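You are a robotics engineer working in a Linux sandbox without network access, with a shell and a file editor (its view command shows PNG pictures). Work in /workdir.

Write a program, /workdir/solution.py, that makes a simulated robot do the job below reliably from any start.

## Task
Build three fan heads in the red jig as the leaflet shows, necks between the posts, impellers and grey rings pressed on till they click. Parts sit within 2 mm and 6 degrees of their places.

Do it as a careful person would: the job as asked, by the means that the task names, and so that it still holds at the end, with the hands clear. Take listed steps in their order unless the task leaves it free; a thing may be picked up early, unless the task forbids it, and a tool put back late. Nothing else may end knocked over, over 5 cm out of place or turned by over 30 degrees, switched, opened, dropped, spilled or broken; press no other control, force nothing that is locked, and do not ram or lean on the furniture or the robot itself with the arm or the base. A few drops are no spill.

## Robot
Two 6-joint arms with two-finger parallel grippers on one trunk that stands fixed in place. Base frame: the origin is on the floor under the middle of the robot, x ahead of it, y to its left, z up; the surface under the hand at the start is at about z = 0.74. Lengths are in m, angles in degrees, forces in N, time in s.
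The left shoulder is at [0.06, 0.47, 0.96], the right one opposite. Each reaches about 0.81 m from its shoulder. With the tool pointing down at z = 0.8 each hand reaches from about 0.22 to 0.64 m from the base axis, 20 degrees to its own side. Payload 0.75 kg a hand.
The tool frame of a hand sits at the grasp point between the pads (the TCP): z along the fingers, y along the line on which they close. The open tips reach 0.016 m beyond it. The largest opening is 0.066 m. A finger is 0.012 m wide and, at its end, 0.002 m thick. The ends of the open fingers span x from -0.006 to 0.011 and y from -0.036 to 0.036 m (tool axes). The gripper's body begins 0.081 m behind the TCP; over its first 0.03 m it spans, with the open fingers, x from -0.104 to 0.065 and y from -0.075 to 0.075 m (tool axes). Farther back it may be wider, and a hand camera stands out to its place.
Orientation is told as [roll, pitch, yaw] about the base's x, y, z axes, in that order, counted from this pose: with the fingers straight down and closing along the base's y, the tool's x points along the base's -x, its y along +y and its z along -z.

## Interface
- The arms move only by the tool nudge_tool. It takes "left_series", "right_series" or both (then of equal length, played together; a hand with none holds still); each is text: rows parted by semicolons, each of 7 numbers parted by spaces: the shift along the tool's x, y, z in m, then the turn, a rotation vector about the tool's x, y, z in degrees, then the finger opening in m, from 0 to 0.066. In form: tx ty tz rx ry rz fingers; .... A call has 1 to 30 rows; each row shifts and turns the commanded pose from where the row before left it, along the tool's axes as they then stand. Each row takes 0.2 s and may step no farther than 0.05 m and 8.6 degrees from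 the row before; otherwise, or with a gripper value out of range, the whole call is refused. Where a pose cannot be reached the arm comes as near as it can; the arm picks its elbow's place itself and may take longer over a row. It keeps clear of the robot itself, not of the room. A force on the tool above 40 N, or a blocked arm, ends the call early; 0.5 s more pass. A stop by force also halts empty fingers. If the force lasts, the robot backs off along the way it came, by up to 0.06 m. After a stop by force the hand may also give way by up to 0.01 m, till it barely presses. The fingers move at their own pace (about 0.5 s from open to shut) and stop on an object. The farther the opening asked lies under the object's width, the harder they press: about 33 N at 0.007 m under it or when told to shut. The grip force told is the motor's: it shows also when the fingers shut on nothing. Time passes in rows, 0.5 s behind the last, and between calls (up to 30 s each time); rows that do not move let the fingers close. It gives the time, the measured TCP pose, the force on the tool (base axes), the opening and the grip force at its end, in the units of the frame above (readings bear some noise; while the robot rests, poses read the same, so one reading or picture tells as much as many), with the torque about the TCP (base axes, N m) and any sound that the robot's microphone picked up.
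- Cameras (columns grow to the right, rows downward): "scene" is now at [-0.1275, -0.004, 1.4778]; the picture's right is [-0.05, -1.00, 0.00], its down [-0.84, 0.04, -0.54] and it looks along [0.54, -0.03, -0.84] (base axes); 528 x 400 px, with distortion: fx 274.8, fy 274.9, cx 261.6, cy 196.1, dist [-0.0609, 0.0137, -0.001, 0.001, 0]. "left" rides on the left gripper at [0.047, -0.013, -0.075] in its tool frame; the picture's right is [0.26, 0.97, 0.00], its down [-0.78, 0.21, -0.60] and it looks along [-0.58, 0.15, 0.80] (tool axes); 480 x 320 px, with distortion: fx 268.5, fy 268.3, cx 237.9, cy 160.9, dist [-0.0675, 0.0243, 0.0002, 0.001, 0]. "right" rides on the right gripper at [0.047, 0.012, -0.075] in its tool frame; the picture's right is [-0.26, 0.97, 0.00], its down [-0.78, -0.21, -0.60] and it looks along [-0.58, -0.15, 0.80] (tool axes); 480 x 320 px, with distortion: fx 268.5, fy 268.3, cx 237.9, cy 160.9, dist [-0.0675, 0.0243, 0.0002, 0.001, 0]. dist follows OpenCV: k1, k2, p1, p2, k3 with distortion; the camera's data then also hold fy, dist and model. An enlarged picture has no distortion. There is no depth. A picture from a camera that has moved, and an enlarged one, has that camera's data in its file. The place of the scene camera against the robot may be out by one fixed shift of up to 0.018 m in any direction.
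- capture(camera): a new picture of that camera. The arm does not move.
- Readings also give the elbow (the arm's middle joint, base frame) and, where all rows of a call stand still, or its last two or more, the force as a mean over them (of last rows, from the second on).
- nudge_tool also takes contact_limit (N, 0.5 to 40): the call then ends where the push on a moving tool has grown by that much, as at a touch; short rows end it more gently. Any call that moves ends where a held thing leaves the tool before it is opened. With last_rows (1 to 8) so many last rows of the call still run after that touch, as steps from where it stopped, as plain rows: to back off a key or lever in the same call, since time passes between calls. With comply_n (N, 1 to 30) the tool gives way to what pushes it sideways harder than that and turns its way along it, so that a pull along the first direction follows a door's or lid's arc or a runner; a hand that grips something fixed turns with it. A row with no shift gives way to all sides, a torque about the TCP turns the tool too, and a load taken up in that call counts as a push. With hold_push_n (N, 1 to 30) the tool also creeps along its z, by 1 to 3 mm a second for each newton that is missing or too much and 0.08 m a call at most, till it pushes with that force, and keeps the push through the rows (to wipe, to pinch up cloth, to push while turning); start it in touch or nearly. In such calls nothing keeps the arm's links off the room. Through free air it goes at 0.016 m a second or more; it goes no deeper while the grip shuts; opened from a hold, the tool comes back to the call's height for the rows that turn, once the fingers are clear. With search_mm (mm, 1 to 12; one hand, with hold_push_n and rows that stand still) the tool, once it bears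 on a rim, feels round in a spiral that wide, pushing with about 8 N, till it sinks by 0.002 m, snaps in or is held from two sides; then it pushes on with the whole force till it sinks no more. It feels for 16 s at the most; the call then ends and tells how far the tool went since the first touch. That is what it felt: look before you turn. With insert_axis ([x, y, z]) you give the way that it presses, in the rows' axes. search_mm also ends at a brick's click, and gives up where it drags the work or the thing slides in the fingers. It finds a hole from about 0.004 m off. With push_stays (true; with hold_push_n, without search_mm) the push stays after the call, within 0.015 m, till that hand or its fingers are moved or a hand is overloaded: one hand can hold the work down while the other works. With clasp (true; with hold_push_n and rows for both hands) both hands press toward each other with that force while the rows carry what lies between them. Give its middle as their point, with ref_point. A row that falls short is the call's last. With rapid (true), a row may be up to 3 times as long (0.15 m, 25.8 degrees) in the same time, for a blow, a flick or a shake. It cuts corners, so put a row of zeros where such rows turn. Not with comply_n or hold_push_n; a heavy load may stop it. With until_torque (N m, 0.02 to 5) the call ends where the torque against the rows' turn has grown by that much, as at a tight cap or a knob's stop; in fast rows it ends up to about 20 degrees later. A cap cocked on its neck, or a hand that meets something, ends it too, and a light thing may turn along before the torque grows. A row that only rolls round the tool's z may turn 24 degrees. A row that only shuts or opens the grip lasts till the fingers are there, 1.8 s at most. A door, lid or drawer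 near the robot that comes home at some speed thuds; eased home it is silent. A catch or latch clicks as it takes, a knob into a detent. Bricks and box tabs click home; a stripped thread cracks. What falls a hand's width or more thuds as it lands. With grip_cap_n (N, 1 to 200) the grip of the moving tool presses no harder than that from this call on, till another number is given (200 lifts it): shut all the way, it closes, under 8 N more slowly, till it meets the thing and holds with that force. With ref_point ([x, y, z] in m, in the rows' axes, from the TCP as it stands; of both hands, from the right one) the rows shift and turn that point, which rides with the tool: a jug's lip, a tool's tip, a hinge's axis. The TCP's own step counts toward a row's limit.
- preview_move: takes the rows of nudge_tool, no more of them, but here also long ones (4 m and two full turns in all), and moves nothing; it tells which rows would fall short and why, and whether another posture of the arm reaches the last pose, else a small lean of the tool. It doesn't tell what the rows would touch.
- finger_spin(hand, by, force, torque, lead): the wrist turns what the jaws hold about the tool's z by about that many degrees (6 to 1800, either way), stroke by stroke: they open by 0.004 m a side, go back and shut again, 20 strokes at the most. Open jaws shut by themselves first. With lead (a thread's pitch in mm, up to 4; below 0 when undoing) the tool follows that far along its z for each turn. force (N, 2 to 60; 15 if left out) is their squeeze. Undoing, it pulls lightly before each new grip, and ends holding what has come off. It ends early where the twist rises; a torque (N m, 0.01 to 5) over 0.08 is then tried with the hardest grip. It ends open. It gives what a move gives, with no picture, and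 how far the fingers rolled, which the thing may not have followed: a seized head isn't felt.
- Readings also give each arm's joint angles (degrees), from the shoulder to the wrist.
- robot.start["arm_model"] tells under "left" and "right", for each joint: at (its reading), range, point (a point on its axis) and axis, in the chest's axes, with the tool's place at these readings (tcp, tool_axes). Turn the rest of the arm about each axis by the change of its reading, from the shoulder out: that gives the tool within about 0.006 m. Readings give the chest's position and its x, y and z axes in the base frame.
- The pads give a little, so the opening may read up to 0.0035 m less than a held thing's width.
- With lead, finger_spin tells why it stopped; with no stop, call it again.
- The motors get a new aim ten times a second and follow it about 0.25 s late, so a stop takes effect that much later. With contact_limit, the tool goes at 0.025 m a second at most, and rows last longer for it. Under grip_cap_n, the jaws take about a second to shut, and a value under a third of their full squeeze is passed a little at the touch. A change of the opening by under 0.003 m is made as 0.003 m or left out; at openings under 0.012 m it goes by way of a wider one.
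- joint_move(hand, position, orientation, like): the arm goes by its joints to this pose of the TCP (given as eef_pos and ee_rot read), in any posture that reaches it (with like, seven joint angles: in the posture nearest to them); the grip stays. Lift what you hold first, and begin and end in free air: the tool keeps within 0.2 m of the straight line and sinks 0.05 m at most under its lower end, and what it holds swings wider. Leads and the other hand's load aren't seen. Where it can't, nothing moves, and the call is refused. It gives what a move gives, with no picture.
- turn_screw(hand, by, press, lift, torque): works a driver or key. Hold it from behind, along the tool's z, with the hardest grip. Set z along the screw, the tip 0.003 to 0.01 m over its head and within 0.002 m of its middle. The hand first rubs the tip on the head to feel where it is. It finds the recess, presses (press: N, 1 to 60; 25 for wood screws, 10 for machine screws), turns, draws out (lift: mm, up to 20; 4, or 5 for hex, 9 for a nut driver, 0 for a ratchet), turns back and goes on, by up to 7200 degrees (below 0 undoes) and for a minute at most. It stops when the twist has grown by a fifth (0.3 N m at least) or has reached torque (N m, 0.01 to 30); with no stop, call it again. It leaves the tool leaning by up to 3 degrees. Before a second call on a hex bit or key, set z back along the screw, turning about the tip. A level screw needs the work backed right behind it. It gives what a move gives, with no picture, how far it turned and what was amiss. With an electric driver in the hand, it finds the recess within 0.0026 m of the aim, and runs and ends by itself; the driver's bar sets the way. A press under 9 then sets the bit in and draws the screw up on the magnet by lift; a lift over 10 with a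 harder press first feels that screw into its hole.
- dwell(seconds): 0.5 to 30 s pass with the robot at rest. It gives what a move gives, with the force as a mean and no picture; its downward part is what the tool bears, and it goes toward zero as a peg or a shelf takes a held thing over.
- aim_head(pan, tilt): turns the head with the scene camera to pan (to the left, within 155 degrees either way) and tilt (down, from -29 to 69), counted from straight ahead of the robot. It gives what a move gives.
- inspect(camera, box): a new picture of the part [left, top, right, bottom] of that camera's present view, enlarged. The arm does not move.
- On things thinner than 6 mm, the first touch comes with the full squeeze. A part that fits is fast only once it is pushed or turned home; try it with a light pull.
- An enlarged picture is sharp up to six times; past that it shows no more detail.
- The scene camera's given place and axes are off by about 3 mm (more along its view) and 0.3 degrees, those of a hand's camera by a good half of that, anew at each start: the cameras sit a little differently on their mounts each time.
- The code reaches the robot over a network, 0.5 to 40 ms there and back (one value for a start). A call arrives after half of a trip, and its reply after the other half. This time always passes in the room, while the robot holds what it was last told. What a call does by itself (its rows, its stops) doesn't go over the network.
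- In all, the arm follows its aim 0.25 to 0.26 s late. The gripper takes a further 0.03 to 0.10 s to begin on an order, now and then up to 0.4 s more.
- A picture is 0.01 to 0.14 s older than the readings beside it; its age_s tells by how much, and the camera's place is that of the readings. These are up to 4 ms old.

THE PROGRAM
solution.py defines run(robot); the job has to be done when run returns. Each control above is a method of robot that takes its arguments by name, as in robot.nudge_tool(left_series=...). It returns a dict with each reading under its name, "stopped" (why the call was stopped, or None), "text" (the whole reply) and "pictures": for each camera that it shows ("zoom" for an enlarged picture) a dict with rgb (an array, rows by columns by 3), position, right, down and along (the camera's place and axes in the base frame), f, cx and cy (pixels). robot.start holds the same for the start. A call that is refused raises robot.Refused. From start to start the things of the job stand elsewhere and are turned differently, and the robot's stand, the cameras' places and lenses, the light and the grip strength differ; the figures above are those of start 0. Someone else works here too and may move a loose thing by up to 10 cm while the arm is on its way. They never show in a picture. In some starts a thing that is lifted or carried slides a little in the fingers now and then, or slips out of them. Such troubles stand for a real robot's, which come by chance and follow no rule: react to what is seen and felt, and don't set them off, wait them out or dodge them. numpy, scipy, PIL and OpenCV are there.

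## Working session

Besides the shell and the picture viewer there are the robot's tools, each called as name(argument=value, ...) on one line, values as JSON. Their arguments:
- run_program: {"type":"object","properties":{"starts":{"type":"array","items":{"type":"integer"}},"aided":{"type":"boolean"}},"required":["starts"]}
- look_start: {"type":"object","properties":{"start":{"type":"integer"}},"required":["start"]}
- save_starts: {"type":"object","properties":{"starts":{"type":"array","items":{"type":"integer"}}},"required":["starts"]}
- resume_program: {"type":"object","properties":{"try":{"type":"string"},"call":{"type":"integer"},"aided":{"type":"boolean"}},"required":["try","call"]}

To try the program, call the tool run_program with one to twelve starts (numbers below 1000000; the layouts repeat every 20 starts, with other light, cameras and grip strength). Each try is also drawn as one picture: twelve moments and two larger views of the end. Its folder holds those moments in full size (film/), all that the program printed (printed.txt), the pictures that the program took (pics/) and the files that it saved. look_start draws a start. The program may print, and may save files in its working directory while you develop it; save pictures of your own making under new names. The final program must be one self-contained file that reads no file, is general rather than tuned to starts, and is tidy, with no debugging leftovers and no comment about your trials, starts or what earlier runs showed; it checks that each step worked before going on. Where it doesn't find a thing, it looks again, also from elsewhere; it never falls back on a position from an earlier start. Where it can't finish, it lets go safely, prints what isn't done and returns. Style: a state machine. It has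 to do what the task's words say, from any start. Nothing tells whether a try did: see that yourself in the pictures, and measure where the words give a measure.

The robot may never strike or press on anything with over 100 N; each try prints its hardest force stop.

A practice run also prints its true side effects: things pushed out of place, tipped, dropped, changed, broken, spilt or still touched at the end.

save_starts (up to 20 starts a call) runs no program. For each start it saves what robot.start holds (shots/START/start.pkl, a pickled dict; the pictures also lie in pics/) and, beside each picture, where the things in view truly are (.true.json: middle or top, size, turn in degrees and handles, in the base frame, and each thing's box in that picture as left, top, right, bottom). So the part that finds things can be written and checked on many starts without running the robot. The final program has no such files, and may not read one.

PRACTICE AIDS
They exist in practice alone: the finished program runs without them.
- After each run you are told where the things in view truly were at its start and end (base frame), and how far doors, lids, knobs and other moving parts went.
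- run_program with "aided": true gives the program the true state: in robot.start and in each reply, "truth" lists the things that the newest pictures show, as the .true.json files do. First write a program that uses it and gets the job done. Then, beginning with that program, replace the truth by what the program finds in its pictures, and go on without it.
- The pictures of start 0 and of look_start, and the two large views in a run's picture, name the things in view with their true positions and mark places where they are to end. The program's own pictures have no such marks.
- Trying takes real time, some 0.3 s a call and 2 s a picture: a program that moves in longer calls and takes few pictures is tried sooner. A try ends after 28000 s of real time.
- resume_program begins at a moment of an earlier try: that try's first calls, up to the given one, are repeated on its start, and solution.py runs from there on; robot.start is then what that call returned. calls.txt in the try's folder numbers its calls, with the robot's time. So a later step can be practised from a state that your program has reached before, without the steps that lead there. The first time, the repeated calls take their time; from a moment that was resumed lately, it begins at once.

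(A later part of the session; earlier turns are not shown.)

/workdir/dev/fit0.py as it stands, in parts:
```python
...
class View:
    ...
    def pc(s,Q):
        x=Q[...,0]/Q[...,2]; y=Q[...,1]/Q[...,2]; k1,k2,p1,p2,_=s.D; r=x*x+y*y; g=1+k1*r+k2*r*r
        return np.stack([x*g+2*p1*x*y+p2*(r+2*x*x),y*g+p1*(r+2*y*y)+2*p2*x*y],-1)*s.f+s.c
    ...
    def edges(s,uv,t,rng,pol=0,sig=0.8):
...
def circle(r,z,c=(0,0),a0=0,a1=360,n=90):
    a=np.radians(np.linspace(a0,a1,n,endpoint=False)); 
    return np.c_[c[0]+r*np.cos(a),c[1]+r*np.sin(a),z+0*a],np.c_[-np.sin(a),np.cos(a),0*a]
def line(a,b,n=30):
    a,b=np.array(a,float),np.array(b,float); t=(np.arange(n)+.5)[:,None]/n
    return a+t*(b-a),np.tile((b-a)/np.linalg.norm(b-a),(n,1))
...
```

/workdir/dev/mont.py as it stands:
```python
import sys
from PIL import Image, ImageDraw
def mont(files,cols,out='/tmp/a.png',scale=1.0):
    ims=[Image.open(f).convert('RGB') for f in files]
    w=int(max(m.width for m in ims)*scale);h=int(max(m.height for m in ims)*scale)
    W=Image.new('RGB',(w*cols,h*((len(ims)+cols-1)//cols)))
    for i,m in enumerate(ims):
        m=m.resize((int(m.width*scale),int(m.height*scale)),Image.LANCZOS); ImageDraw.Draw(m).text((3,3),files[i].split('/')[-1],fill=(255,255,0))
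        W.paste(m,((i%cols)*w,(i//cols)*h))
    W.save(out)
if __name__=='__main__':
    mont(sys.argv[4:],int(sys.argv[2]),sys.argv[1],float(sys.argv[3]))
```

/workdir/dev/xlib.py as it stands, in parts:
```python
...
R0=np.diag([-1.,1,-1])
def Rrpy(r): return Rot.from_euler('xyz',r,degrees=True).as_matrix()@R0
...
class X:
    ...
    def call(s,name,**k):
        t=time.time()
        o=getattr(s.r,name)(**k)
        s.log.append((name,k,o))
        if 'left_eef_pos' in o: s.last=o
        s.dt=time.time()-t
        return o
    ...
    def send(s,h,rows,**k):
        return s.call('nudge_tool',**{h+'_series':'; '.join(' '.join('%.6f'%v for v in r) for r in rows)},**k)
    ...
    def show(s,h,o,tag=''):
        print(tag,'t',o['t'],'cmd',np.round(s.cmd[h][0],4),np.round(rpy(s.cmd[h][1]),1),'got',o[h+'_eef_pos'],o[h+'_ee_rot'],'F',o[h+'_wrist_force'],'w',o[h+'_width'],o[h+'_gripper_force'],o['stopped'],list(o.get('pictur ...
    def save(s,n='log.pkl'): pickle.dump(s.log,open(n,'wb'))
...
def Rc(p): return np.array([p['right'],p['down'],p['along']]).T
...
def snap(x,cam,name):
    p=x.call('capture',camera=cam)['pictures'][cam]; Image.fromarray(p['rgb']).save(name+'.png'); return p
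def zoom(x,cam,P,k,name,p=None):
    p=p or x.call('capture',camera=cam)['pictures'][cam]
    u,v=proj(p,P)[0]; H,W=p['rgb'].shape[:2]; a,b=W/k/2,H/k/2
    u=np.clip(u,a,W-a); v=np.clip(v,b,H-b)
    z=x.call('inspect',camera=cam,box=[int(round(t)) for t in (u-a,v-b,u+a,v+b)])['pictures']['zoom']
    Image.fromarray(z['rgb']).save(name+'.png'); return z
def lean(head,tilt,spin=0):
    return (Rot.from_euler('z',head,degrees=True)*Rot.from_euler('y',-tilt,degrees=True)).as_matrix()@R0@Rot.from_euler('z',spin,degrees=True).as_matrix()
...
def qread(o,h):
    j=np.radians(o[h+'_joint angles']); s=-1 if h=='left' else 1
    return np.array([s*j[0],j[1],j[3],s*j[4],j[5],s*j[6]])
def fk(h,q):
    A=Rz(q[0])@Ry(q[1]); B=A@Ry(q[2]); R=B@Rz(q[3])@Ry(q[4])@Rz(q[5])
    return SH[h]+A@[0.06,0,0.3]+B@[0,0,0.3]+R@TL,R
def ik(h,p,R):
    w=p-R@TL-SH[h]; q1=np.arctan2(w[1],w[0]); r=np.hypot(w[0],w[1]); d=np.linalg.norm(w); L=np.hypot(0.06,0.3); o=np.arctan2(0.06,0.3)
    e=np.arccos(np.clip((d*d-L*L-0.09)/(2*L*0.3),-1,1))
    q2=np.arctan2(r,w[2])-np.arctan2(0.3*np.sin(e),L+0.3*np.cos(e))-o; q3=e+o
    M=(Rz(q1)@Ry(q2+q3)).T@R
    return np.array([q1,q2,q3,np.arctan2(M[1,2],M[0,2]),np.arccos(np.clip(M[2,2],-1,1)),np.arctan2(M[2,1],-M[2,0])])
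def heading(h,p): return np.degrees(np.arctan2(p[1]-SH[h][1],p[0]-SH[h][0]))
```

View /tmp/a.png

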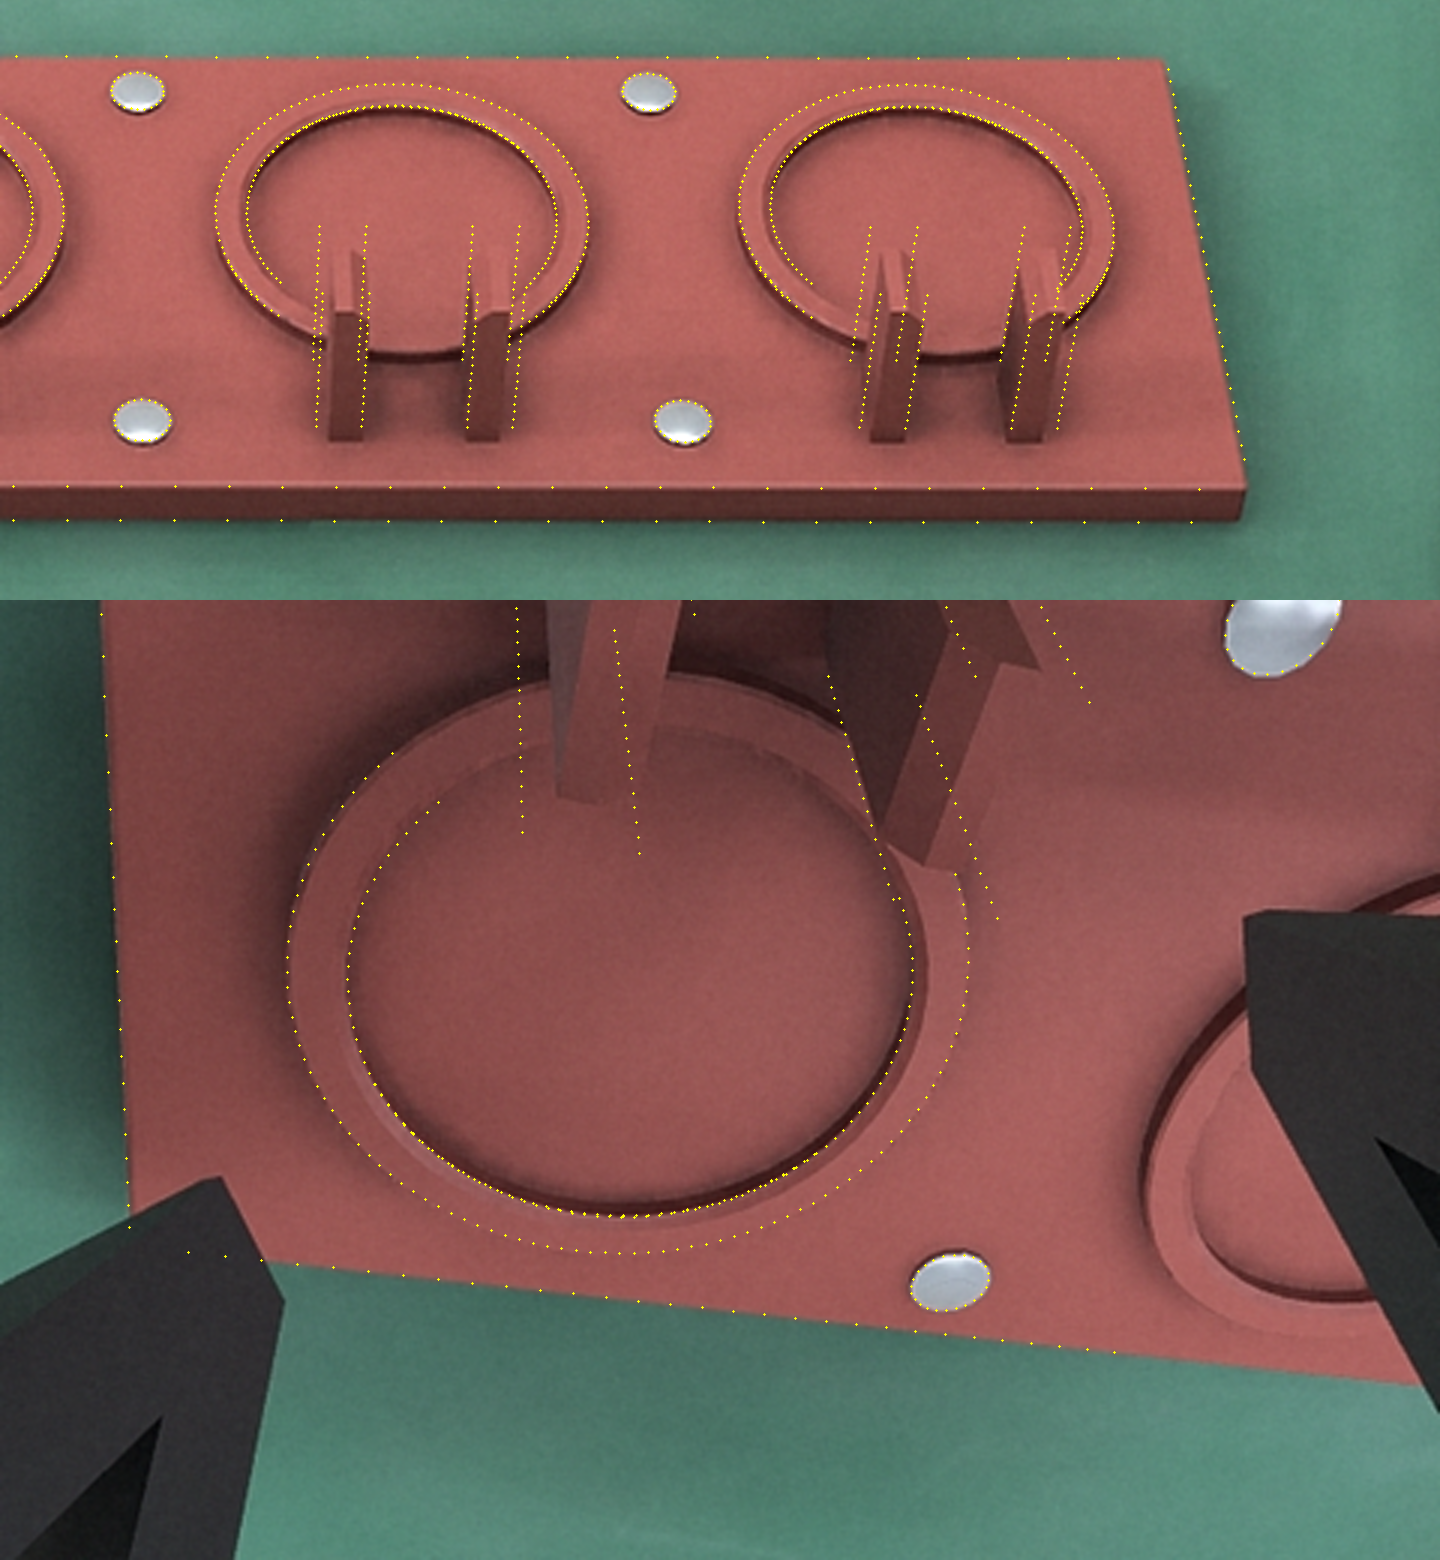

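```bash
cd /workdir; cat >> dev/xlib.py <<'EOF'
def qnear(q,q0):
    q=q.copy(); q[5]=q0[5]+(q[5]-q0[5]+np.pi)%(2*np.pi)-np.pi; return q
def qof(x,h):
    if not hasattr(x,'q'): x.q={}
    if h not in x.q: x.q[h]=ik(h,*x.cmd[h])
    return x.q[h]
def qgo(x,h,qs,w=None,hold=0,show=False,**k):
    """joint-space path through the waypoints qs"""
    if w is not None: x.w[h]=w
    rows=[]; q0=qof(x,h); p0,Ra=x.cmd[h]
    for q in np.atleast_2d(qs):
        n=1
        while True:
            P=[fk(h,q0+(q-q0)*i/n) for i in range(n+1)]
            if all(np.linalg.norm(a[0]-b[0])<0.045 and Rot.from_matrix(a[1].T@b[1]).magnitude()<np.radians(8.3) for a,b in zip(P,P[1:])): break
            n+=1
        for p,R in P[1:]:
            rows.append(list(Ra.T@(p-p0))+list(Rot.from_matrix(Ra.T@R).as_rotvec(degrees=True))+[x.w[h]]); p0,Ra=p,R
        q0=q
    rows+=[[0]*6+[x.w[h]]]*hold
    for i in range(0,len(rows),30): o=x.send(h,rows[i:i+30],**k)
    x.q[h]=q0; x.cmd[h]=(p0,Ra); x.log.append(('qcmd',{'h':h},{'q':q0.copy()}))
    if show or o['stopped'] or 'reach' in o['text']: x.show(h,o)
    return o
def ok(h,p,R):
    q=ik(h,p,R); return np.degrees(q[2])>28 and abs(np.degrees(q[5]))<172
EOF
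cat > dev/e4.py <<'EOF'
def run(robot):
    x=X(robot); rng=np.random.default_rng(0)
    J=np.array([0.597,-0.060,0.75])
    x.call('aim_head',pan=0,tilt=45)
    park={h:ik(h,np.array([0.3,0.47*s,1.0]),R0) for h,s in(('left',1),('right',-1))}
    for h in park: qgo(x,h,park[h])
    p=snap(x,'scene','scene'); zoom(x,'scene',J,6,'sj',p)
    for h,s in (('left',1),('right',-1)):
        for w in (0.066,0.05,0.035,0.02,0.012,0.066):
            qgo(x,h,qof(x,h),w=w,hold=3); p=snap(x,h,f'f{h}{int(w*1000)}'); x.log.append(('tag',{'h':h},{'tag':'finger'}))
        n=0
        while n<30:
            B=n>=8
            P=J+[rng.uniform(-0.14,0.02),s*rng.uniform(0.03,0.13),rng.uniform(0.065,0.14)]
            R=lean(heading(h,P)+s*(rng.uniform(10,45) if B else rng.uniform(-20,40)),rng.uniform(15,42) if B else rng.uniform(0,30),180 if B else 0)
            if not ok(h,P,R): continue
            c=P+R@[0.047,0,-0.075]; d=R@[-0.58,0.15*s,0.8]; g=c+d*(0.75-c[2])/d[2]
            if abs(g[0]-J[0]+0.01)>0.05: continue
            q=ik(h,P,R); via=[]
            if n in (0,8): via=[ik(h,P+[-0.08,0,0.1],R)]
            if n==8: via=[ik(h,x.cmd[h][0]+[-0.08,0,0.1],x.cmd[h][1])]+via
            qgo(x,h,via+[q],hold=2); snap(x,h,f'c{h}{n:02d}'); x.log.append(('tag',{'h':h},{'tag':'calib'})); n+=1
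        P=J+[-0.02,s*0.095,0.08]; R=lean(heading(h,P)+s*25,33,180); q0=ik(h,P,R); print(h,np.degrees(q0))
        qgo(x,h,q0,hold=2)
        for a in list(range(0,13))+list(range(11,-13,-1))+list(range(-11,5)):
            qgo(x,h,q0+np.radians(0.15*a)*np.array([0.5,0.5,1,1,1,1])); snap(x,h,'tmp'); x.log.append(('tag',{'h':h},{'tag':'fric'}))
        qgo(x,h,[ik(h,P+[-0.1,0,0.1],R),park[h]])
    x.save()
EOF
cat dev/xlib.py dev/e4.py > solution.py; python3 - <<'EOF'
import sys; sys.path.insert(0,'/workdir/dev')
from xlib import *
for h,s in (('left',1),('right',-1)):
  for d in (0,10,25,45):
    for th in (0,20,35):
        P=np.array([0.5,0.1*s,0.78]); print(h,d,th,np.degrees(ik(h,P,lean(heading(h,P)+s*d,th,180))).round(0))
EOF
```

```text
left 0 0 [-40.  59.  48.   0.  73. 180.]
left 0 20 [-40.  45.  78.  -0.  37. 180.]
left 0 35 [-40.  41.  92.  -0.  12. 180.]
left 10 0 [-40.  59.  48.   0.  73. 170.]
left 10 20 [-41.  45.  77.   6.  38. 164.]
left 10 35 [-43.  41.  92.  29.  15. 141.]
left 25 0 [-40.  59.  48.   0.  73. 155.]
left 25 20 [-43.  46.  75.  14.  42. 143.]
left 25 35 [-46.  43.  88.  45.  25. 112.]
left 45 0 [-40.  59.  48.   0.  73. 135.]
left 45 20 [-45.  49.  70.  20.  50. 118.]
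left 45 35 [-49.  47.  80.  45.  41.  94.]
right 0 0 [ 40.  59.  48.   0.  73. 180.]
right 0 20 [ 40.  45.  78.   0.  37. 180.]
right 0 35 [ 40.  41.  92.   0.  12. 180.]
right 10 0 [  40.   59.   48.    0.   73. -170.]
right 10 20 [  41.   45.   77.   -6.   38. -164.]
right 10 35 [  43.   41.   92.  -29.   15. -141.]
right 25 0 [  40.   59.   48.    0.   73. -155.]
right 25 20 [  43.   46.   75.  -14.   42. -143.]
right 25 35 [  46.   43.   88.  -45.   25. -112.]
right 45 0 [  40.   59.   48.    0.   73. -135.]
right 45 20 [  45.   49.   70.  -20.   50. -118.]
right 45 35 [ 49.  47.  80. -45.  41. -94.]
```

run_program(starts=[0], aided=true)

```text
start 0: the program ran to its end; ended at 244 s after 365 calls; force stops 0; side effects: none; picture: runs/006_start0/film.png
truly, at the start (base frame, m): rear grille middle [0.57, 0.167, 0.752], turned -80.0 degrees; small motor middle [0.528, -0.301, 0.758], turned 22.0 degrees; head barrel middle [0.481, 0.169, 0.762], turned -97.0 degrees; circuit board carrier middle [0.679, -0.333, 0.752], turned 156.0 degrees; rear grille middle [0.572, 0.261, 0.752], turned -57.0 degrees; small motor middle [0.508, -0.388, 0.758], turned 31.0 degrees; head barrel middle [0.481, 0.259, 0.762], turned -91.0 degrees; circuit board carrier middle [0.66, -0.42, 0.752], turned -26.0 degrees; rear grille middle [0.571, 0.349, 0.752], turned 111.0 degrees; small motor middle [0.489, -0.479, 0.758], turned -77.0 degrees; head barrel middle [0.48, 0.347, 0.762], turned -85.0 degrees; circuit board carrier middle [0.64, -0.506, 0.752], turned -79.0 degrees; black impeller middle [0.594, -0.317, 0.752], turned 83.0 degrees; grey front ring middle [0.656, 0.172, 0.75], turned -120.0 degrees; black impeller middle [0.58, -0.405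, 0.752], turned 151.0 degrees; grey front ring middle [0.655, 0.258, 0.75], turned -95.0 degrees
truly, at the end (base frame, m): rear grille middle [0.57, 0.167, 0.752], turned -80.0 degrees; small motor middle [0.528, -0.301, 0.758], turned 22.0 degrees; head barrel middle [0.481, 0.169, 0.762], turned -97.0 degrees; circuit board carrier middle [0.679, -0.333, 0.752], turned 156.0 degrees; rear grille middle [0.572, 0.261, 0.752], turned -57.0 degrees; small motor middle [0.508, -0.388, 0.758], turned 31.0 degrees; head barrel middle [0.481, 0.259, 0.762], turned -91.0 degrees; circuit board carrier middle [0.66, -0.42, 0.752], turned -26.0 degrees; rear grille middle [0.571, 0.349, 0.752], turned 111.0 degrees; small motor middle [0.489, -0.479, 0.758], turned -77.0 degrees; head barrel middle [0.48, 0.347, 0.762], turned -85.0 degrees; circuit board carrier middle [0.64, -0.506, 0.752], turned -79.0 degrees; black impeller middle [0.594, -0.317, 0.752], turned 83.0 degrees; grey front ring middle [0.656, 0.172, 0.75], turned -120.0 degrees; black impeller middle [0.58, -0.405, 0.752], turned 151.0 degrees; grey front ring middle [0.655, 0.258, 0.75], turned -95.0 degrees
left [-44.63376986  58.34669844  44.90969137  20.78855905  49.19744378
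 140.63212731]
right [  36.53851765   42.18585824   76.59373662  -28.30762281   35.27331109
 -130.2590436 ]
```

```bash
cd /workdir; python3 -c "import matplotlib" ; cat > dev/plot.py <<'EOF'
import numpy as np, cv2
def plot(panels,out='/tmp/a.png',cols=3,w=480,h=260):
    rows=(len(panels)+cols-1)//cols; im=np.full((rows*h,cols*w,3),255,np.uint8)
    col=[(200,0,0),(0,0,220),(0,150,0),(160,0,160),(0,140,200),(0,0,0)]
    for i,(t,S) in enumerate(panels):
        X=np.concatenate([s[0] for s in S]);Y=np.concatenate([s[1] for s in S]); x0,x1,y0,y1=X.min(),X.max(),Y.min(),Y.max()
        ox,oy=(i%cols)*w,(i//cols)*h
        f=lambda x,y:np.c_[ox+10+(np.array(x)-x0)/(x1-x0+1e-12)*(w-20),oy+h-10-(np.array(y)-y0)/(y1-y0+1e-12)*(h-35)].astype(np.int32)
        cv2.rectangle(im,(ox,oy),(ox+w-1,oy+h-1),(180,180,180))
        if y0<0<y1: cv2.polylines(im,[f([x0,x1],[0,0])],False,(200,200,200))
        for k,s in enumerate(S):
            p=f(s[0],s[1])
            if len(s)<3: cv2.polylines(im,[p],False,col[k%6],1,cv2.LINE_AA)
            for q in p: cv2.circle(im,tuple(q),2,col[k%6],-1)
        cv2.putText(im,f'{t} x[{x0:.3g},{x1:.3g}] y[{y0:.3g},{y1:.3g}]',(ox+5,oy+15),0,0.45,(0,0,0),1,cv2.LINE_AA)
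    cv2.imwrite(out,im)
EOF
cat > dev/ld.py <<'EOF'
import sys,pickle; sys.path.insert(0,'/workdir/dev')
from xlib import *
def tagged(run,tag,h):
    out=[];last=pic=q=None
    for n,k,o in pickle.load(open(f'/workdir/runs/{run}/log.pkl','rb')):
        if 'left_eef_pos' in o: last=o
        if n=='qcmd' and k['h']==h: q=o['q']
        if n=='capture': pic=o['pictures'].get(h)
        if n=='tag' and k['h']==h and o['tag']==tag: out.append((q,last,pic))
    return out
EOF
python3 - <<'EOF'
import sys; sys.path.insert(0,'/workdir/dev')
from ld import *; from plot import plot
pan=[]
for h in ('left','right'):
    D=tagged('006_start0','fric',h)
    Qc=np.degrees([d[0] for d in D]); Qm=np.degrees([ik(h,np.array(d[1][h+'_eef_pos']),Rrpy(d[1][h+'_ee_rot'])) for d in D]); Qr=np.degrees([qread(d[1],h) for d in D])
    for j in range(6): pan.append((f'{h} q{j+1} meas-vs-cmd',[(Qc[:,j]-Qc[0,j],Qm[:,j]-Qc[0,j]),(Qc[:,j]-Qc[0,j],Qr[:,j]-Qc[0,j])]))
    D=tagged('006_start0','calib',h)
    Qc=np.degrees([d[0] for d in D]); Qr=np.degrees([qread(d[1],h) for d in D])
    E=(Qr-Qc)[1:]; S=np.sign(np.diff(Qc,axis=0))
    for j in range(6): print(h,j,'up',E[S[:,j]>0,j].mean().round(2),E[S[:,j]>0,j].std().round(2),'down',E[S[:,j]<0,j].mean().round(2),E[S[:,j]<0,j].std().round(2))
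plot(pan,h=220)
EOF
cd runs/006_start0; python3 ../../dev/mont.py /tmp/b.png 4 0.8 cleft{01,04,10,13,16,19}.png cright{02,05,10,13,16,19}.png fleft{50,35,20,12}.png
```

```text
left 0 up 0.0 0.18 down 0.05 0.12
left 1 up 0.44 0.58 down 1.81 0.51
left 2 up -1.4 0.57 down -1.02 1.17
left 3 up -0.57 0.34 down -0.43 0.31
left 4 up 0.8 0.57 down 0.86 0.4
left 5 up 0.09 0.44 down 0.86 0.33
right 0 up -0.04 0.14 down 0.2 0.09
right 1 up 0.12 0.32 down 1.23 0.61
right 2 up -0.61 0.31 down -0.15 0.42
right 3 up 0.39 0.21 down 0.71 0.34
right 4 up 0.36 0.39 down 0.33 0.23
right 5 up -0.59 0.15 down -0.09 0.29Traceback (most recent call last):
  File "<string>", line 1, in <module>
    import matplotlib
ModuleNotFoundError: No module named 'matplotlib'
```

View /tmp/a.png

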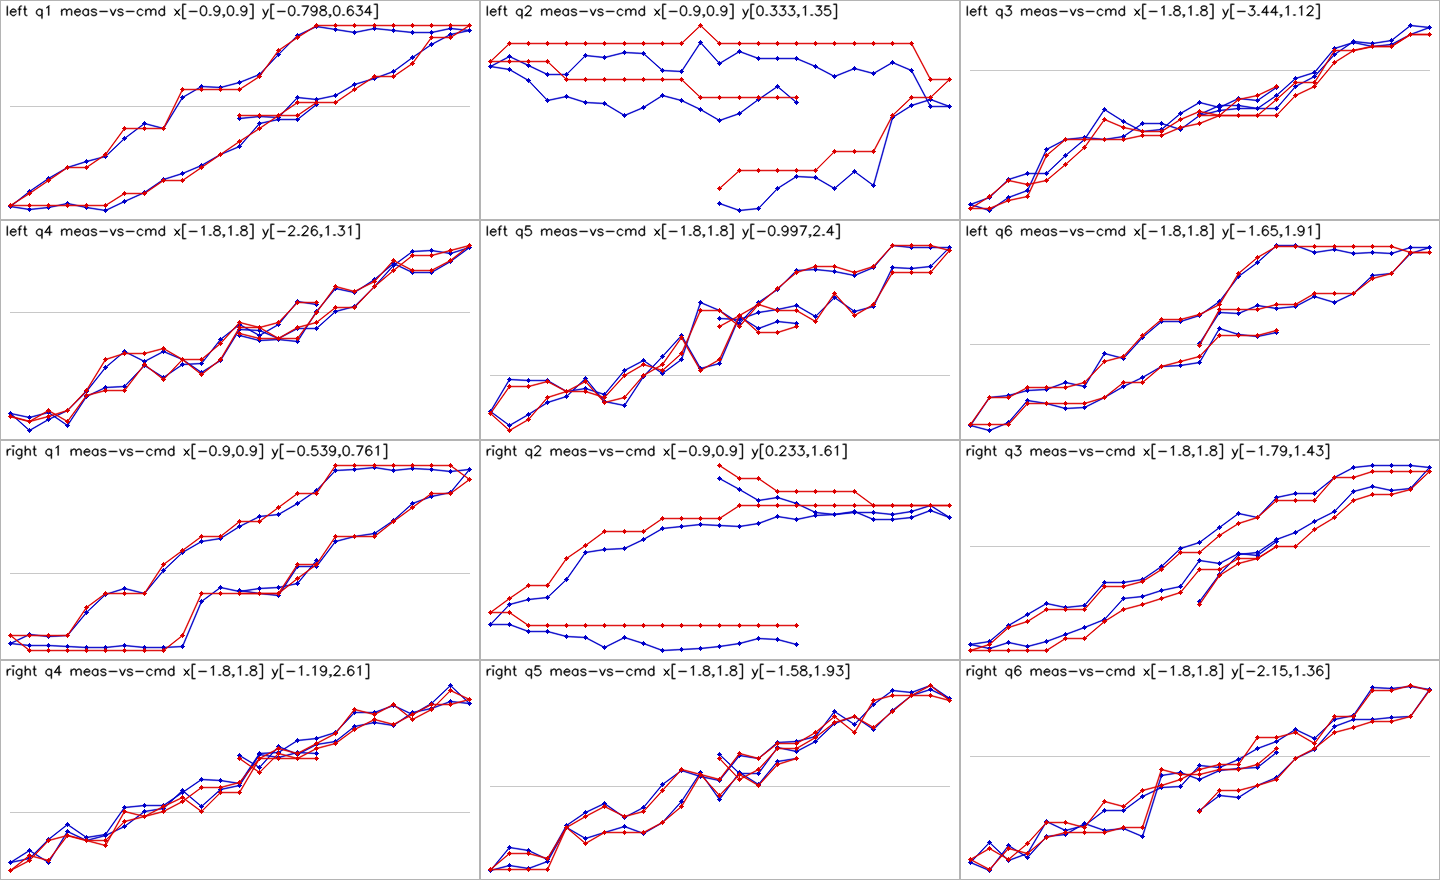

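View /tmp/b.png

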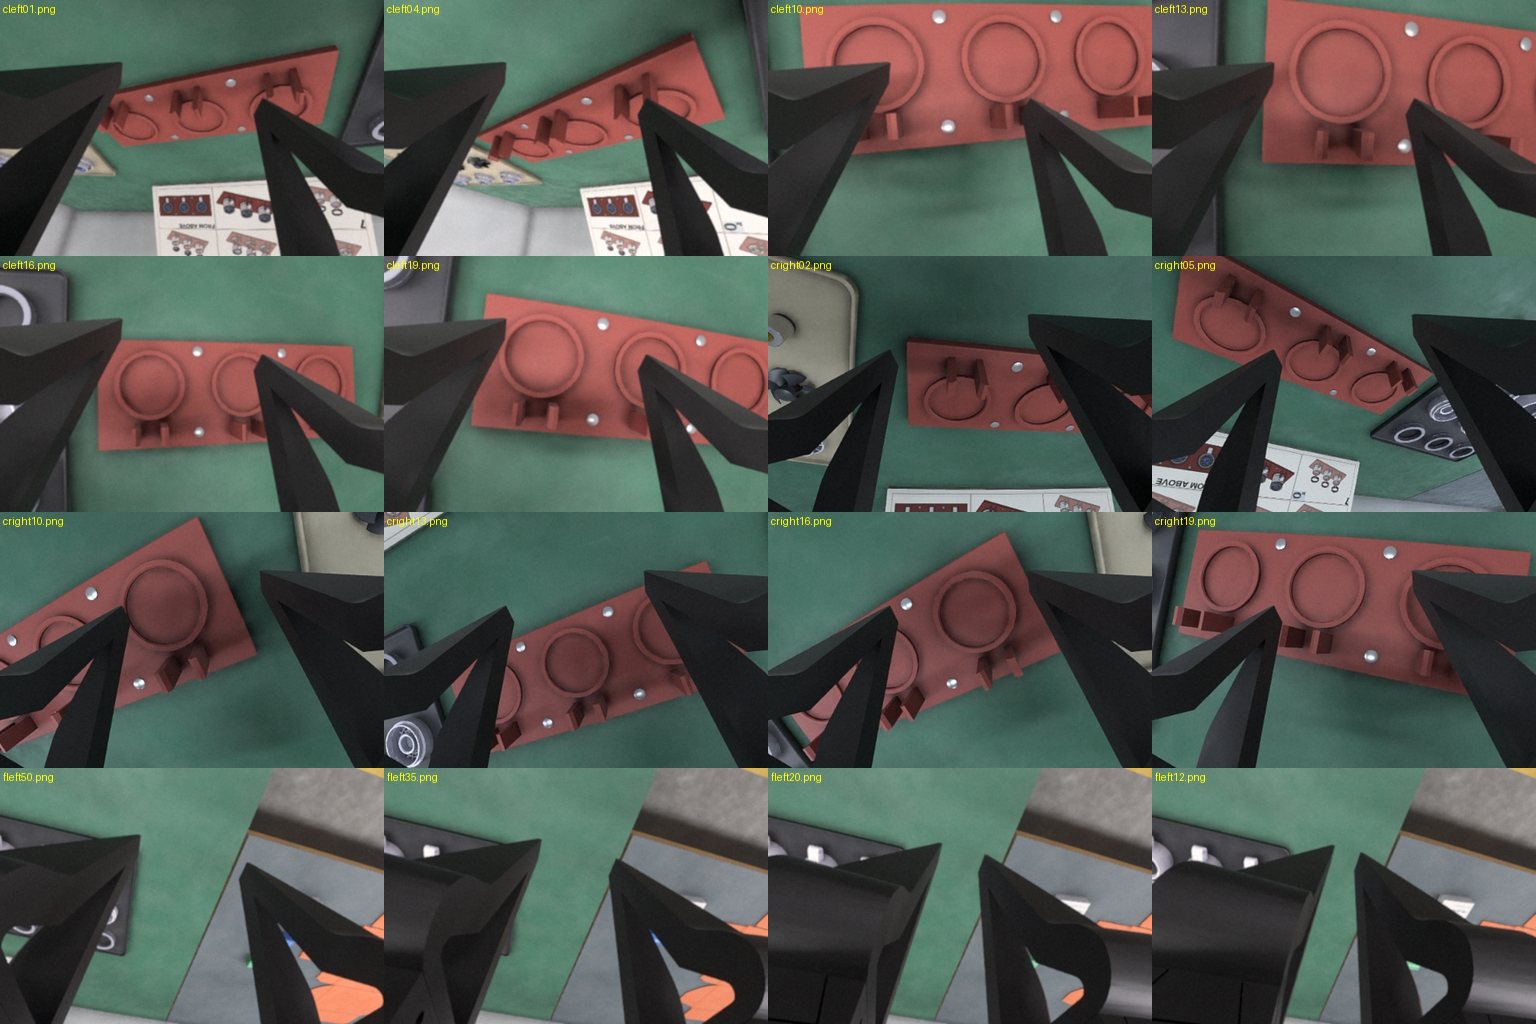

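```bash
cd /workdir; cat > dev/jigba.py <<'EOF'
from ld import *
from fit0 import *
from scipy.ndimage import distance_transform_edt as edt
from scipy.sparse import lil_matrix
J=np.array([0.597,-0.060,0.75])
G=dict(ro=0.0337,rc=0.0300,ri=0.0285,h=0.004,hc=0.0025,sx1=0.0365,sx0=-0.0455,sr=0.0049,sz=0.001,px1=0.0455,px0=-0.061,py=0.1445,pt=0.009,sy=0.0475,
       qx1=-0.034,qx0=-0.050,qy0=0.0095,qy1=0.0155,qh=0.033)
names=list(G)
def model(g,full=True):
    E=[];K=[]
    def add(e,k): E.append(e);K.extend([k]*len(e[0]))
    for x in (g['sx0'],g['sx1']):
        for y in (-g['sy'],g['sy']): add(circle(g['sr'],g['sz'],(x,y),n=16),'screw')
    a,b,c=g['px0'],g['px1'],g['py']
    add(line([b,-c,0],[b,c,0],60),'far'); add(line([a,c,0],[a,-c,0],60),'near'); add(line([a,-c,0],[b,-c,0],24),'r'); add(line([b,c,0],[a,c,0],24),'l')
    z=-g['pt']
    add(line([a,c,z],[a,-c,z],60),'nearb');add(line([a,-c,z],[b,-c,z],24),'rb'); add(line([b,c,z],[a,c,z],24),'lb');add(line([b,-c,z],[b,c,z],60),'farb')
    for y in (-0.095,0,0.095):
        add(circle(g['ro'],g['h'],(0,y),-140,140,50),'ro'); add(circle(g['ri'],g['hc'],(0,y),-140,140,50),'ri')
    return np.vstack([e[0] for e in E]),np.vstack([e[1] for e in E]),np.array(K)
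def pr(x,v,P): return v.pc(Rot.from_rotvec(x[:3]).apply(P)+x[3:])
def vis(x,P,T,K):
    c=-Rot.from_rotvec(x[:3]).inv().apply(x[3:]); d=c-P; d/=np.linalg.norm(d,axis=1,keepdims=True); out=np.cross(T,[0,0,1]); f=(d*out).sum(1)
    m=np.ones(len(P),bool)
    b=np.isin(K,['nearb','rb','lb','farb']); m[b]=f[b]>0.3
    t=np.isin(K,['near','r','l','far']); m[t]=(f[t]<-0.02)|(f[t]>0.3)
    m[K=='ro']=f[K=='ro']>0.25; m[K=='ri']=f[K=='ri']<-0.25
    m&=(Rot.from_rotvec(x[:3]).apply(P)+x[3:])[:,2]>0.04
    return m,(t&(f<0))|b|(K=='screw')
def meas(v,x,g,rng):
    P,T,K=model(g); u=pr(x,v,P); t=pr(x,v,P+1e-5*T)-u; t/=np.linalg.norm(t,axis=1,keepdims=True)
    m,col=vis(x,P,T,K); u=np.clip(u,-50,1000)
    pol=np.where(K=='screw',-1,1)
    a=v.red.edges(u,t,rng,-pol); b=v.edges(u,t,rng,np.where(K=='ri',1,-1))
    e=[np.where(col[:,None],a[0],b[0]),a[1],np.where(col,a[2],b[2])]
    ui=np.clip(np.round(e[0]).astype(int),0,[479,319])
    e[2]=(e[2]>2)*m*v.free[ui[:,1],ui[:,0]]*np.where(col,1,0.6)
    return e
def prep(p):
    v=View(p); a=v.img; v.red=View(p); v.red.img=np.repeat((a[...,0]-a[...,1])[...,None],3,2)
    s=cv2.GaussianBlur(a,(0,0),1.5); dark=(np.abs(s[...,0]-s[...,1])<9)&(s.max(2)<85)
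    v.free=edt(~cv2.morphologyEx(dark.astype(np.uint8),cv2.MORPH_OPEN,np.ones((7,7))).astype(bool))>4
    return v
def init(v,g,x):
    P,T,K=model(g); m,col=vis(x,P,T,K); m&=col
    r=cv2.GaussianBlur(v.red.img[...,0],(0,0),2.5); gx=cv2.Sobel(r,-1,1,0)*v.free; gy=cv2.Sobel(r,-1,0,1)*v.free; best=(-1,)
    for rz in np.radians(np.arange(-6,6.1,1.5)):
      for sc in (0.92,0.96,1,1.04,1.08):
        R=Rot.from_rotvec([0,0,rz]); y=np.r_[(R*Rot.from_rotvec(x[:3])).as_rotvec(),R.apply(x[3:])*[1,1,sc]]
        u=pr(y,v,P[m]); t=pr(y,v,P[m]+1e-5*T[m])-u; t/=np.linalg.norm(t,axis=1,keepdims=True); n=np.c_[-t[:,1],t[:,0]]*np.where(K[m]=='screw',1,-1)[:,None]
        d=np.mgrid[-45:46:3,-45:46:3].reshape(2,-1).T; U=np.round(np.clip(u,-100,900)[None]+d[:,None]).astype(int); ins=(U>=0).all(2)&(U<[480,320]).all(2); U=np.clip(U,0,[479,319])
        s=(np.clip(gx[U[...,1],U[...,0]]*n[:,0]+gy[U[...,1],U[...,0]]*n[:,1],0,60)*ins).sum(1); i=s.argmax()
        if s[i]>best[0]: best=(s[i],y,d[i])
    _,y,d=best; R=Rot.from_rotvec([-d[1]/268,d[0]/268,0])
    return np.r_[(R*Rot.from_rotvec(y[:3])).as_rotvec(),R.apply(y[3:])]
def track(v,g,x,rngs=(10,8,5,3,2)):
    P=model(g)[0]
    for rng in rngs:
        e=meas(v,x,g,rng); f=lambda x:((pr(x,v,P)-e[0])*e[1]).sum(1)*e[2]
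        x=least_squares(f,x,loss='cauchy',f_scale=rng/6,x_scale=1e-3).x
    r=f(x)[e[2]>0]; return x,len(r),np.median(np.abs(r))
if __name__=='__main__':
    V=[];X=[];META=[]
    for h in ('left','right'):
        for q,o,p in tagged('006_start0','calib',h):
            v=prep(p); x=np.r_[Rot.from_matrix(v.R.T).as_rotvec(),v.R.T@(J-v.o)]
            x,n,e=track(v,G,init(v,G,x)); print(h,n,round(e,2),end=' | ')
            V.append(v);X.append(x);META.append((h,q,o,n,e))
    g0=np.array([G[k] for k in names]); g=g0.copy()
    for rng in (3,2,2,1.5):
        gd=dict(zip(names,g)); M=[meas(v,x,gd,rng) for v,x in zip(V,X)]
        for it in range(4):
            H=np.eye(len(g))*300**2; b=-(g-g0)*300**2; P=model(dict(zip(names,g)))[0]; dP=[model(dict(zip(names,g+1e-6*e)))[0] for e in np.eye(len(g))]; keep=[]
            for v,x,e in zip(V,X,M):
                f=lambda x,P:((pr(x,v,P)-e[0])*e[1]).sum(1)*e[2]
                r=f(x,P); w=1/np.sqrt(1+(r/0.3)**2); A=np.array([(f(x+1e-6*d,P)-r)/1e-6 for d in np.eye(6)]).T*w[:,None]; B=np.array([(f(x,p)-r)/1e-6 for p in dP]).T*w[:,None]; r=r*w
                Ap=np.linalg.pinv(A); B2=B-A@(Ap@B); r2=r-A@(Ap@r); H+=B2.T@B2; b-=B2.T@r2; keep.append((Ap@r,Ap@B))
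            dg=np.linalg.solve(H,b); g+=dg; X=[x-a-B@dg for x,(a,B) in zip(X,keep)]
        print({k:round(float(v)*1000,2) for k,v in zip(names,g)})
    gd=dict(zip(names,g)); out=[]
    for v,x,m in zip(V,X,META):
        x,n,e=track(v,gd,x,(2,1.5)); out.append(('calib',m[0],m[1],m[2],v.p,x,n,e)); print(n,round(e,2),end=' | ')
    for h in ('left','right'):
        x=None
        for q,o,p in tagged('006_start0','fric',h):
            v=prep(p)
            if x is None: x=init(v,gd,np.r_[Rot.from_matrix(v.R.T).as_rotvec(),v.R.T@(J-v.o)])
            x,n,e=track(v,gd,x); out.append(('fric',h,q,o,p,x,n,e))
    pickle.dump((gd,out),open('/workdir/dev/jigba.pkl','wb'))
EOF
cd dev; time python3 jigba.py
```

```text
left 325 0.26 | left 325 0.27 | left 305 0.26 | left 294 0.29 | left 327 0.25 | left 264 0.33 | left 294 0.29 | left 300 0.25 | left 172 0.09 | left 234 0.21 | left 250 0.24 | left 198 0.22 | left 237 0.24 | left 164 0.2 | left 201 0.15 | left 233 0.19 | left 200 0.12 | left 165 0.16 | left 225 0.17 | left 218 0.16 | left 169 0.11 | left 203 0.17 | left 219 0.13 | left 179 0.19 | left 231 0.16 | left 161 0.17 | left 238 0.18 | left 218 0.19 | left 268 0.16 | left 189 0.14 | right 225 0.21 | right 247 0.26 | right 235 0.22 | right 143 0.31 | right 335 0.19 | right 344 0.18 | right 349 0.19 | right 316 0.18 | right 211 0.14 | right 240 0.17 | right 149 0.11 | right 124 0.07 | right 180 0.1 | right 180 0.28 | right 174 0.1 | right 213 0.14 | right 140 0.11 | right 128 0.17 | right 185 0.12 | right 239 0.14 | right 238 0.13 | right 145 0.17 | right 161 0.1 | right 149 0.1 | right 210 0.12 | right 133 0.12 | right 238 0.15 | right 264 0.2 | right 206 0.18 | right 137 0.21 | {'ro': 33.49, 'rc': 30.0, 'ri': 29.14, 'h': 3.85, 'hc': 3.01, 'sx1': 34.16, 'sx0': -47.82, 'sr':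 4.89, 'sz': 1.39, 'px1': 45.14, 'px0': -61.85, 'py': 145.12, 'pt': 8.35, 'sy': 47.55, 'qx1': -34.0, 'qx0': -50.0, 'qy0': 9.5, 'qy1': 15.5, 'qh': 33.0}
{'ro': 33.5, 'rc': 30.0, 'ri': 29.16, 'h': 3.88, 'hc': 3.01, 'sx1': 34.2, 'sx0': -47.82, 'sr': 5.02, 'sz': 1.38, 'px1': 45.16, 'px0': -61.84, 'py': 145.13, 'pt': 8.34, 'sy': 47.55, 'qx1': -34.0, 'qx0': -50.0, 'qy0': 9.5, 'qy1': 15.5, 'qh': 33.0}
{'ro': 33.5, 'rc': 30.0, 'ri': 29.16, 'h': 3.88, 'hc': 3.01, 'sx1': 34.2, 'sx0': -47.82, 'sr': 5.02, 'sz': 1.38, 'px1': 45.16, 'px0': -61.84, 'py': 145.13, 'pt': 8.34, 'sy': 47.55, 'qx1': -34.0, 'qx0': -50.0, 'qy0': 9.5, 'qy1': 15.5, 'qh': 33.0}
{'ro': 33.5, 'rc': 30.0, 'ri': 29.16, 'h': 3.88, 'hc': 3.02, 'sx1': 34.19, 'sx0': -47.82, 'sr': 5.02, 'sz': 1.37, 'px1': 45.16, 'px0': -61.85, 'py': 145.13, 'pt': 8.34, 'sy': 47.54, 'qx1': -34.0, 'qx0': -50.0, 'qy0': 9.5, 'qy1': 15.5, 'qh': 33.0}
323 0.1 | 326 0.09 | 307 0.09 | 296 0.08 | 328 0.08 | 265 0.1 | 297 0.08 | 298 0.09 | 173 0.07 | 243 0.07 | 260 0.11 | 215 0.1 | 237 0.07 | 190 0.11 | 222 0.08 | 246 0.07 | 201 0.07 | 181 0.07 | 233 0.07 | 234 0.06 | 185 0.07 | 211 0.07 | 227 0.07 | 192 0.08 | 239 0.07 | 169 0.09 | 238 0.07 | 230 0.08 | 271 0.07 | 206 0.08 | 228 0.08 | 246 0.07 | 233 0.07 | 145 0.06 | 335 0.07 | 344 0.05 | 350 0.06 | 315 0.07 | 220 0.07 | 248 0.08 | 187 0.1 | 133 0.06 | 179 0.08 | 177 0.09 | 184 0.06 | 220 0.07 | 143 0.07 | 139 0.1 | 196 0.08 | 248 0.07 | 243 0.06 | 160 0.09 | 170 0.06 | 162 0.06 | 214 0.06 | 132 0.05 | 246 0.05 | 243 0.09 | 211 0.08 | 161 0.15 | 
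real	0m31.408s
user	0m28.297s
sys	0m3.081s
```

```bash
cd /workdir/dev; cat > err1.py <<'EOF'
from ld import *
from plot import plot
from scipy.optimize import least_squares
gd,out=pickle.load(open('jigba.pkl','rb'))
J=np.array([0.597,-0.060,0.748])
np.set_printoptions(linewidth=200,suppress=True,precision=2)
def data(h,tag):
    D=[]
    for t,hh,q,o,p,x,n,e in out:
        if hh!=h or t not in tag: continue
        Rr=Rrpy(o[h+'_ee_rot']); D.append(dict(qc=q,qr=qread(o,h),pr=np.array(o[h+'_eef_pos']),Rr=Rr,cp=np.array(p['position']),cR=Rot.from_matrix(Rc(p)).as_matrix(),
           tR=Rot.from_rotvec(x[:3]).inv().as_matrix(),tp=J-Rot.from_rotvec(x[:3]).inv().apply(x[3:]),F=o[h+'_wrist_force'],M=o[h+'_torque']))
    m=np.mean([d['Rr'].T@(d['cp']-d['pr']) for d in D],0); mR=Rot.from_matrix([d['Rr'].T@d['cR'] for d in D]).mean().as_matrix()
    for d in D:
        d['Rr']=d['cR']@mR.T; d['pr']=d['cp']-d['Rr']@m; d['Rt']=d['tR']@mR.T; d['pt']=d['tp']-d['Rt']@m
        d['qi']=ik(h,d['pr'],d['Rr']); d['qt']=ik(h,d['pt'],d['Rt']); d['pc'],d['Rc']=fk(h,d['qc'])
    return D
if __name__=='__main__':
  pan=[]
  for h in ('left','right'):
    D=data(h,['calib'])
    for d in D[:30:2]:
        print(np.degrees(d['qr']).round(0),'true-read mm',1000*(d['pt']-d['pr']),'deg',Rot.from_matrix(d['Rt']@d['Rr'].T).as_rotvec(degrees=True),'dq',np.degrees(d['qt']-d['qi']))
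    D=data(h,['fric']); i=np.arange(len(D))
    for k in range(3): pan.append((f'{h} pos{k} cmd,read,true',[(i,1000*np.array([d[n][k]-D[0][n2][k] for d in D])) for n,n2 in(('pc','pc'),('pr','pc'),('pt','pc'))]))
    E=np.array([1000*(d['pt']-d['pr']) for d in D]); pan.append((f'{h} true-read mm',[(i,E[:,k]-E[0,k]) for k in range(3)]))
    E=np.array([Rot.from_matrix(d['Rt']@d['Rr'].T).as_rotvec(degrees=True) for d in D]); pan.append((f'{h} true-read deg',[(i,E[:,k]-E[0,k]) for k in range(3)]))
    E=np.array([np.degrees(d['qt']-d['qi']) for d in D]); pan.append((f'{h} true-read q',[(i,E[:,k]-E[0,k]) for k in range(6)]))
  plot(pan,h=230)
EOF
python3 err1.py
```

```text
[-44.  46.  59.  -1.  63.   2.] true-read mm [ 2.44 -0.76 -3.49] deg [-0.23 -0.01 -0.12] dq [ 0.19  0.66 -0.53 -0.25 -0.29  0.38]
[-43.  53.  47.  -2.  70.  13.] true-read mm [ 2.18 -0.62 -3.09] deg [-0.21  0.04 -0.09] dq [ 0.17  0.71 -0.77 -0.24 -0.05  0.31]
[-44.  42.  74.  -7.  39.  14.] true-read mm [ 3.37 -0.71 -3.13] deg [-0.17 -0.02  0.06] dq [ 0.23  0.78 -0.79 -0.28 -0.1   0.34]
[-45.  51.  54.   1.  63.  -6.] true-read mm [ 2.77 -0.59 -3.5 ] deg [-0.25  0.09 -0.1 ] dq [ 0.25  0.8  -0.85 -0.34 -0.07  0.45]
[-44.  59.  36.  29.  54. 132.] true-read mm [ 1.9   0.86 -3.99] deg [-0.06  0.04 -0.17] dq [ 0.24  0.38 -0.   -0.16 -0.54  0.21]
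[-50.  62.  40.  26.  49. 135.] true-read mm [ 2.87  1.17 -3.61] deg [-0.05  0.44 -0.13] dq [ 0.41  0.81 -1.08 -0.9   0.2   1.01]
[-54.  60.  36.  35.  61. 120.] true-read mm [ 2.36  1.02 -4.31] deg [ 0.02  0.26 -0.18] dq [ 0.32  0.51 -0.29 -0.36 -0.33  0.45]
[-48.  62.  38.  26.  54. 130.] true-read mm [ 2.79  1.3  -3.72] deg [-0.1   0.29 -0.17] dq [ 0.39  0.67 -0.73 -0.63 -0.1   0.77]
[-46.  61.  33.  27.  54. 136.] true-read mm [ 2.2   0.91 -3.89] deg [-0.04  0.09 -0.2 ] dq [ 0.27  0.5  -0.27 -0.31 -0.39  0.43]
[-48.  60.  39.  30.  51. 131.] true-read mm [ 2.24  1.01 -3.9 ] deg [-0.05  0.05 -0.13] dq [ 0.27  0.48 -0.22 -0.18 -0.44  0.28]
[-45.  69.  25.  25.  61. 132.] true-read mm [ 2.08  1.12 -3.81] deg [-0.08  0.12 -0.23] dq [ 0.29  0.56 -0.43 -0.35 -0.31  0.49]
[-44.  64.  28.  21.  58. 143.] true-read mm [ 2.3   0.68 -3.79] deg [-0.12  0.11 -0.24] dq [ 0.29  0.69 -0.69 -0.46 -0.2   0.59]
[-46.  63.  28.  23.  69. 130.] true-read mm [ 1.67  0.53 -3.91] deg [-0.12  0.   -0.26] dq [ 0.21  0.18  0.39 -0.15 -0.78  0.2 ]
[-51.  62.  32.  30.  57. 130.] true-read mm [ 2.21  1.09 -4.38] deg [-0.04  0.08 -0.22] dq [ 0.29  0.31  0.2  -0.19 -0.67  0.25]
[-42.  52.  53.  11.  41. 162.] true-read mm [ 2.63  0.9  -3.5 ] deg [-0.16  0.04 -0.06] dq [ 0.3   0.56 -0.38 -0.44 -0.33  0.51]
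[32. 33. 90.  3. 38. -7.] true-read mm [5.25 1.88 3.3 ] deg [ 1.98 -0.53 -2.65] dq [-0.33 -0.12 -0.09  1.   -1.36  1.8 ]
[34. 40. 74. -0. 62.  9.] true-read mm [5.02 2.55 2.34] deg [ 1.57 -0.78 -2.63] dq [-0.34 -0.12 -0.18  0.78 -1.23  1.98]
[40. 31. 87.  2. 42. -6.] true-read mm [4.88 2.41 4.39] deg [ 2.12 -0.13 -2.62] dq [-0.38 -0.18 -0.22  1.08 -1.11  1.8 ]
[ 37.  35.  84.   8.  48. -26.] true-read mm [5.27 3.07 3.93] deg [ 1.73 -0.25 -2.8 ] dq [-0.3  -0.09 -0.36  0.95 -1.01  1.97]
[  34.   38.   79.  -20.   39. -139.] true-read mm [0.41 3.71 2.15] deg [ 2.5  -0.46 -2.02] dq [ 0.04 -0.35  0.47  0.56 -1.44  2.55]
[  34.   46.   68.  -21.   50. -125.] true-read mm [1.56 4.26 2.04] deg [ 2.37 -0.39 -2.04] dq [-0.09 -0.11 -0.19  1.15 -0.88  1.93]
[  36.   43.   68.  -26.   42. -135.] true-read mm [0.24 3.38 2.41] deg [ 2.74 -0.27 -1.72] dq [-0.03 -0.39  0.48  0.67 -1.38  2.44]
[  40.   48.   69.  -39.   36. -119.] true-read mm [-0.27  4.22  2.11] deg [ 2.97  0.16 -1.45] dq [-0.03 -0.27  0.16  1.02 -1.19  2.12]
[  35.   54.   49.  -19.   63. -126.] true-read mm [1.73 4.18 1.65] deg [ 2.33 -0.53 -1.97] dq [-0.09 -0.09 -0.13  0.99 -1.    2.13]
[  42.   61.   38.  -26.   63. -121.] true-read mm [0.75 4.5  1.89] deg [ 2.66 -0.29 -1.7 ] dq [-0.06 -0.23  0.08  0.99 -1.12  2.23]
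[  35.   42.   65.  -14.   51. -146.] true-read mm [1.12 3.07 2.52] deg [ 2.38 -0.37 -2.07] dq [-0.09 -0.37  0.4   0.8  -1.32  2.27]
[  36.   49.   64.  -26.   43. -130.] true-read mm [0.48 3.98 2.08] deg [ 2.68 -0.32 -1.81] dq [-0.02 -0.31  0.35  0.8  -1.34  2.33]
[  37.   43.   63.  -20.   57. -129.] true-read mm [0.98 4.14 1.78] deg [ 2.42 -0.6  -1.98] dq [-0.02 -0.3   0.32  0.73 -1.37  2.4 ]
[  38.   37.   86.  -46.   30. -111.] true-read mm [-0.81  4.08  1.16] deg [ 3.02  0.15 -1.42] dq [-0.02 -0.26  0.31  0.73 -1.39  2.4 ]
[  38.   38.   75.  -25.   32. -142.] true-read mm [-0.04  3.04  2.8 ] deg [ 2.91  0.1  -1.67] dq [-0.06 -0.38  0.49  0.78 -1.44  2.37]
```

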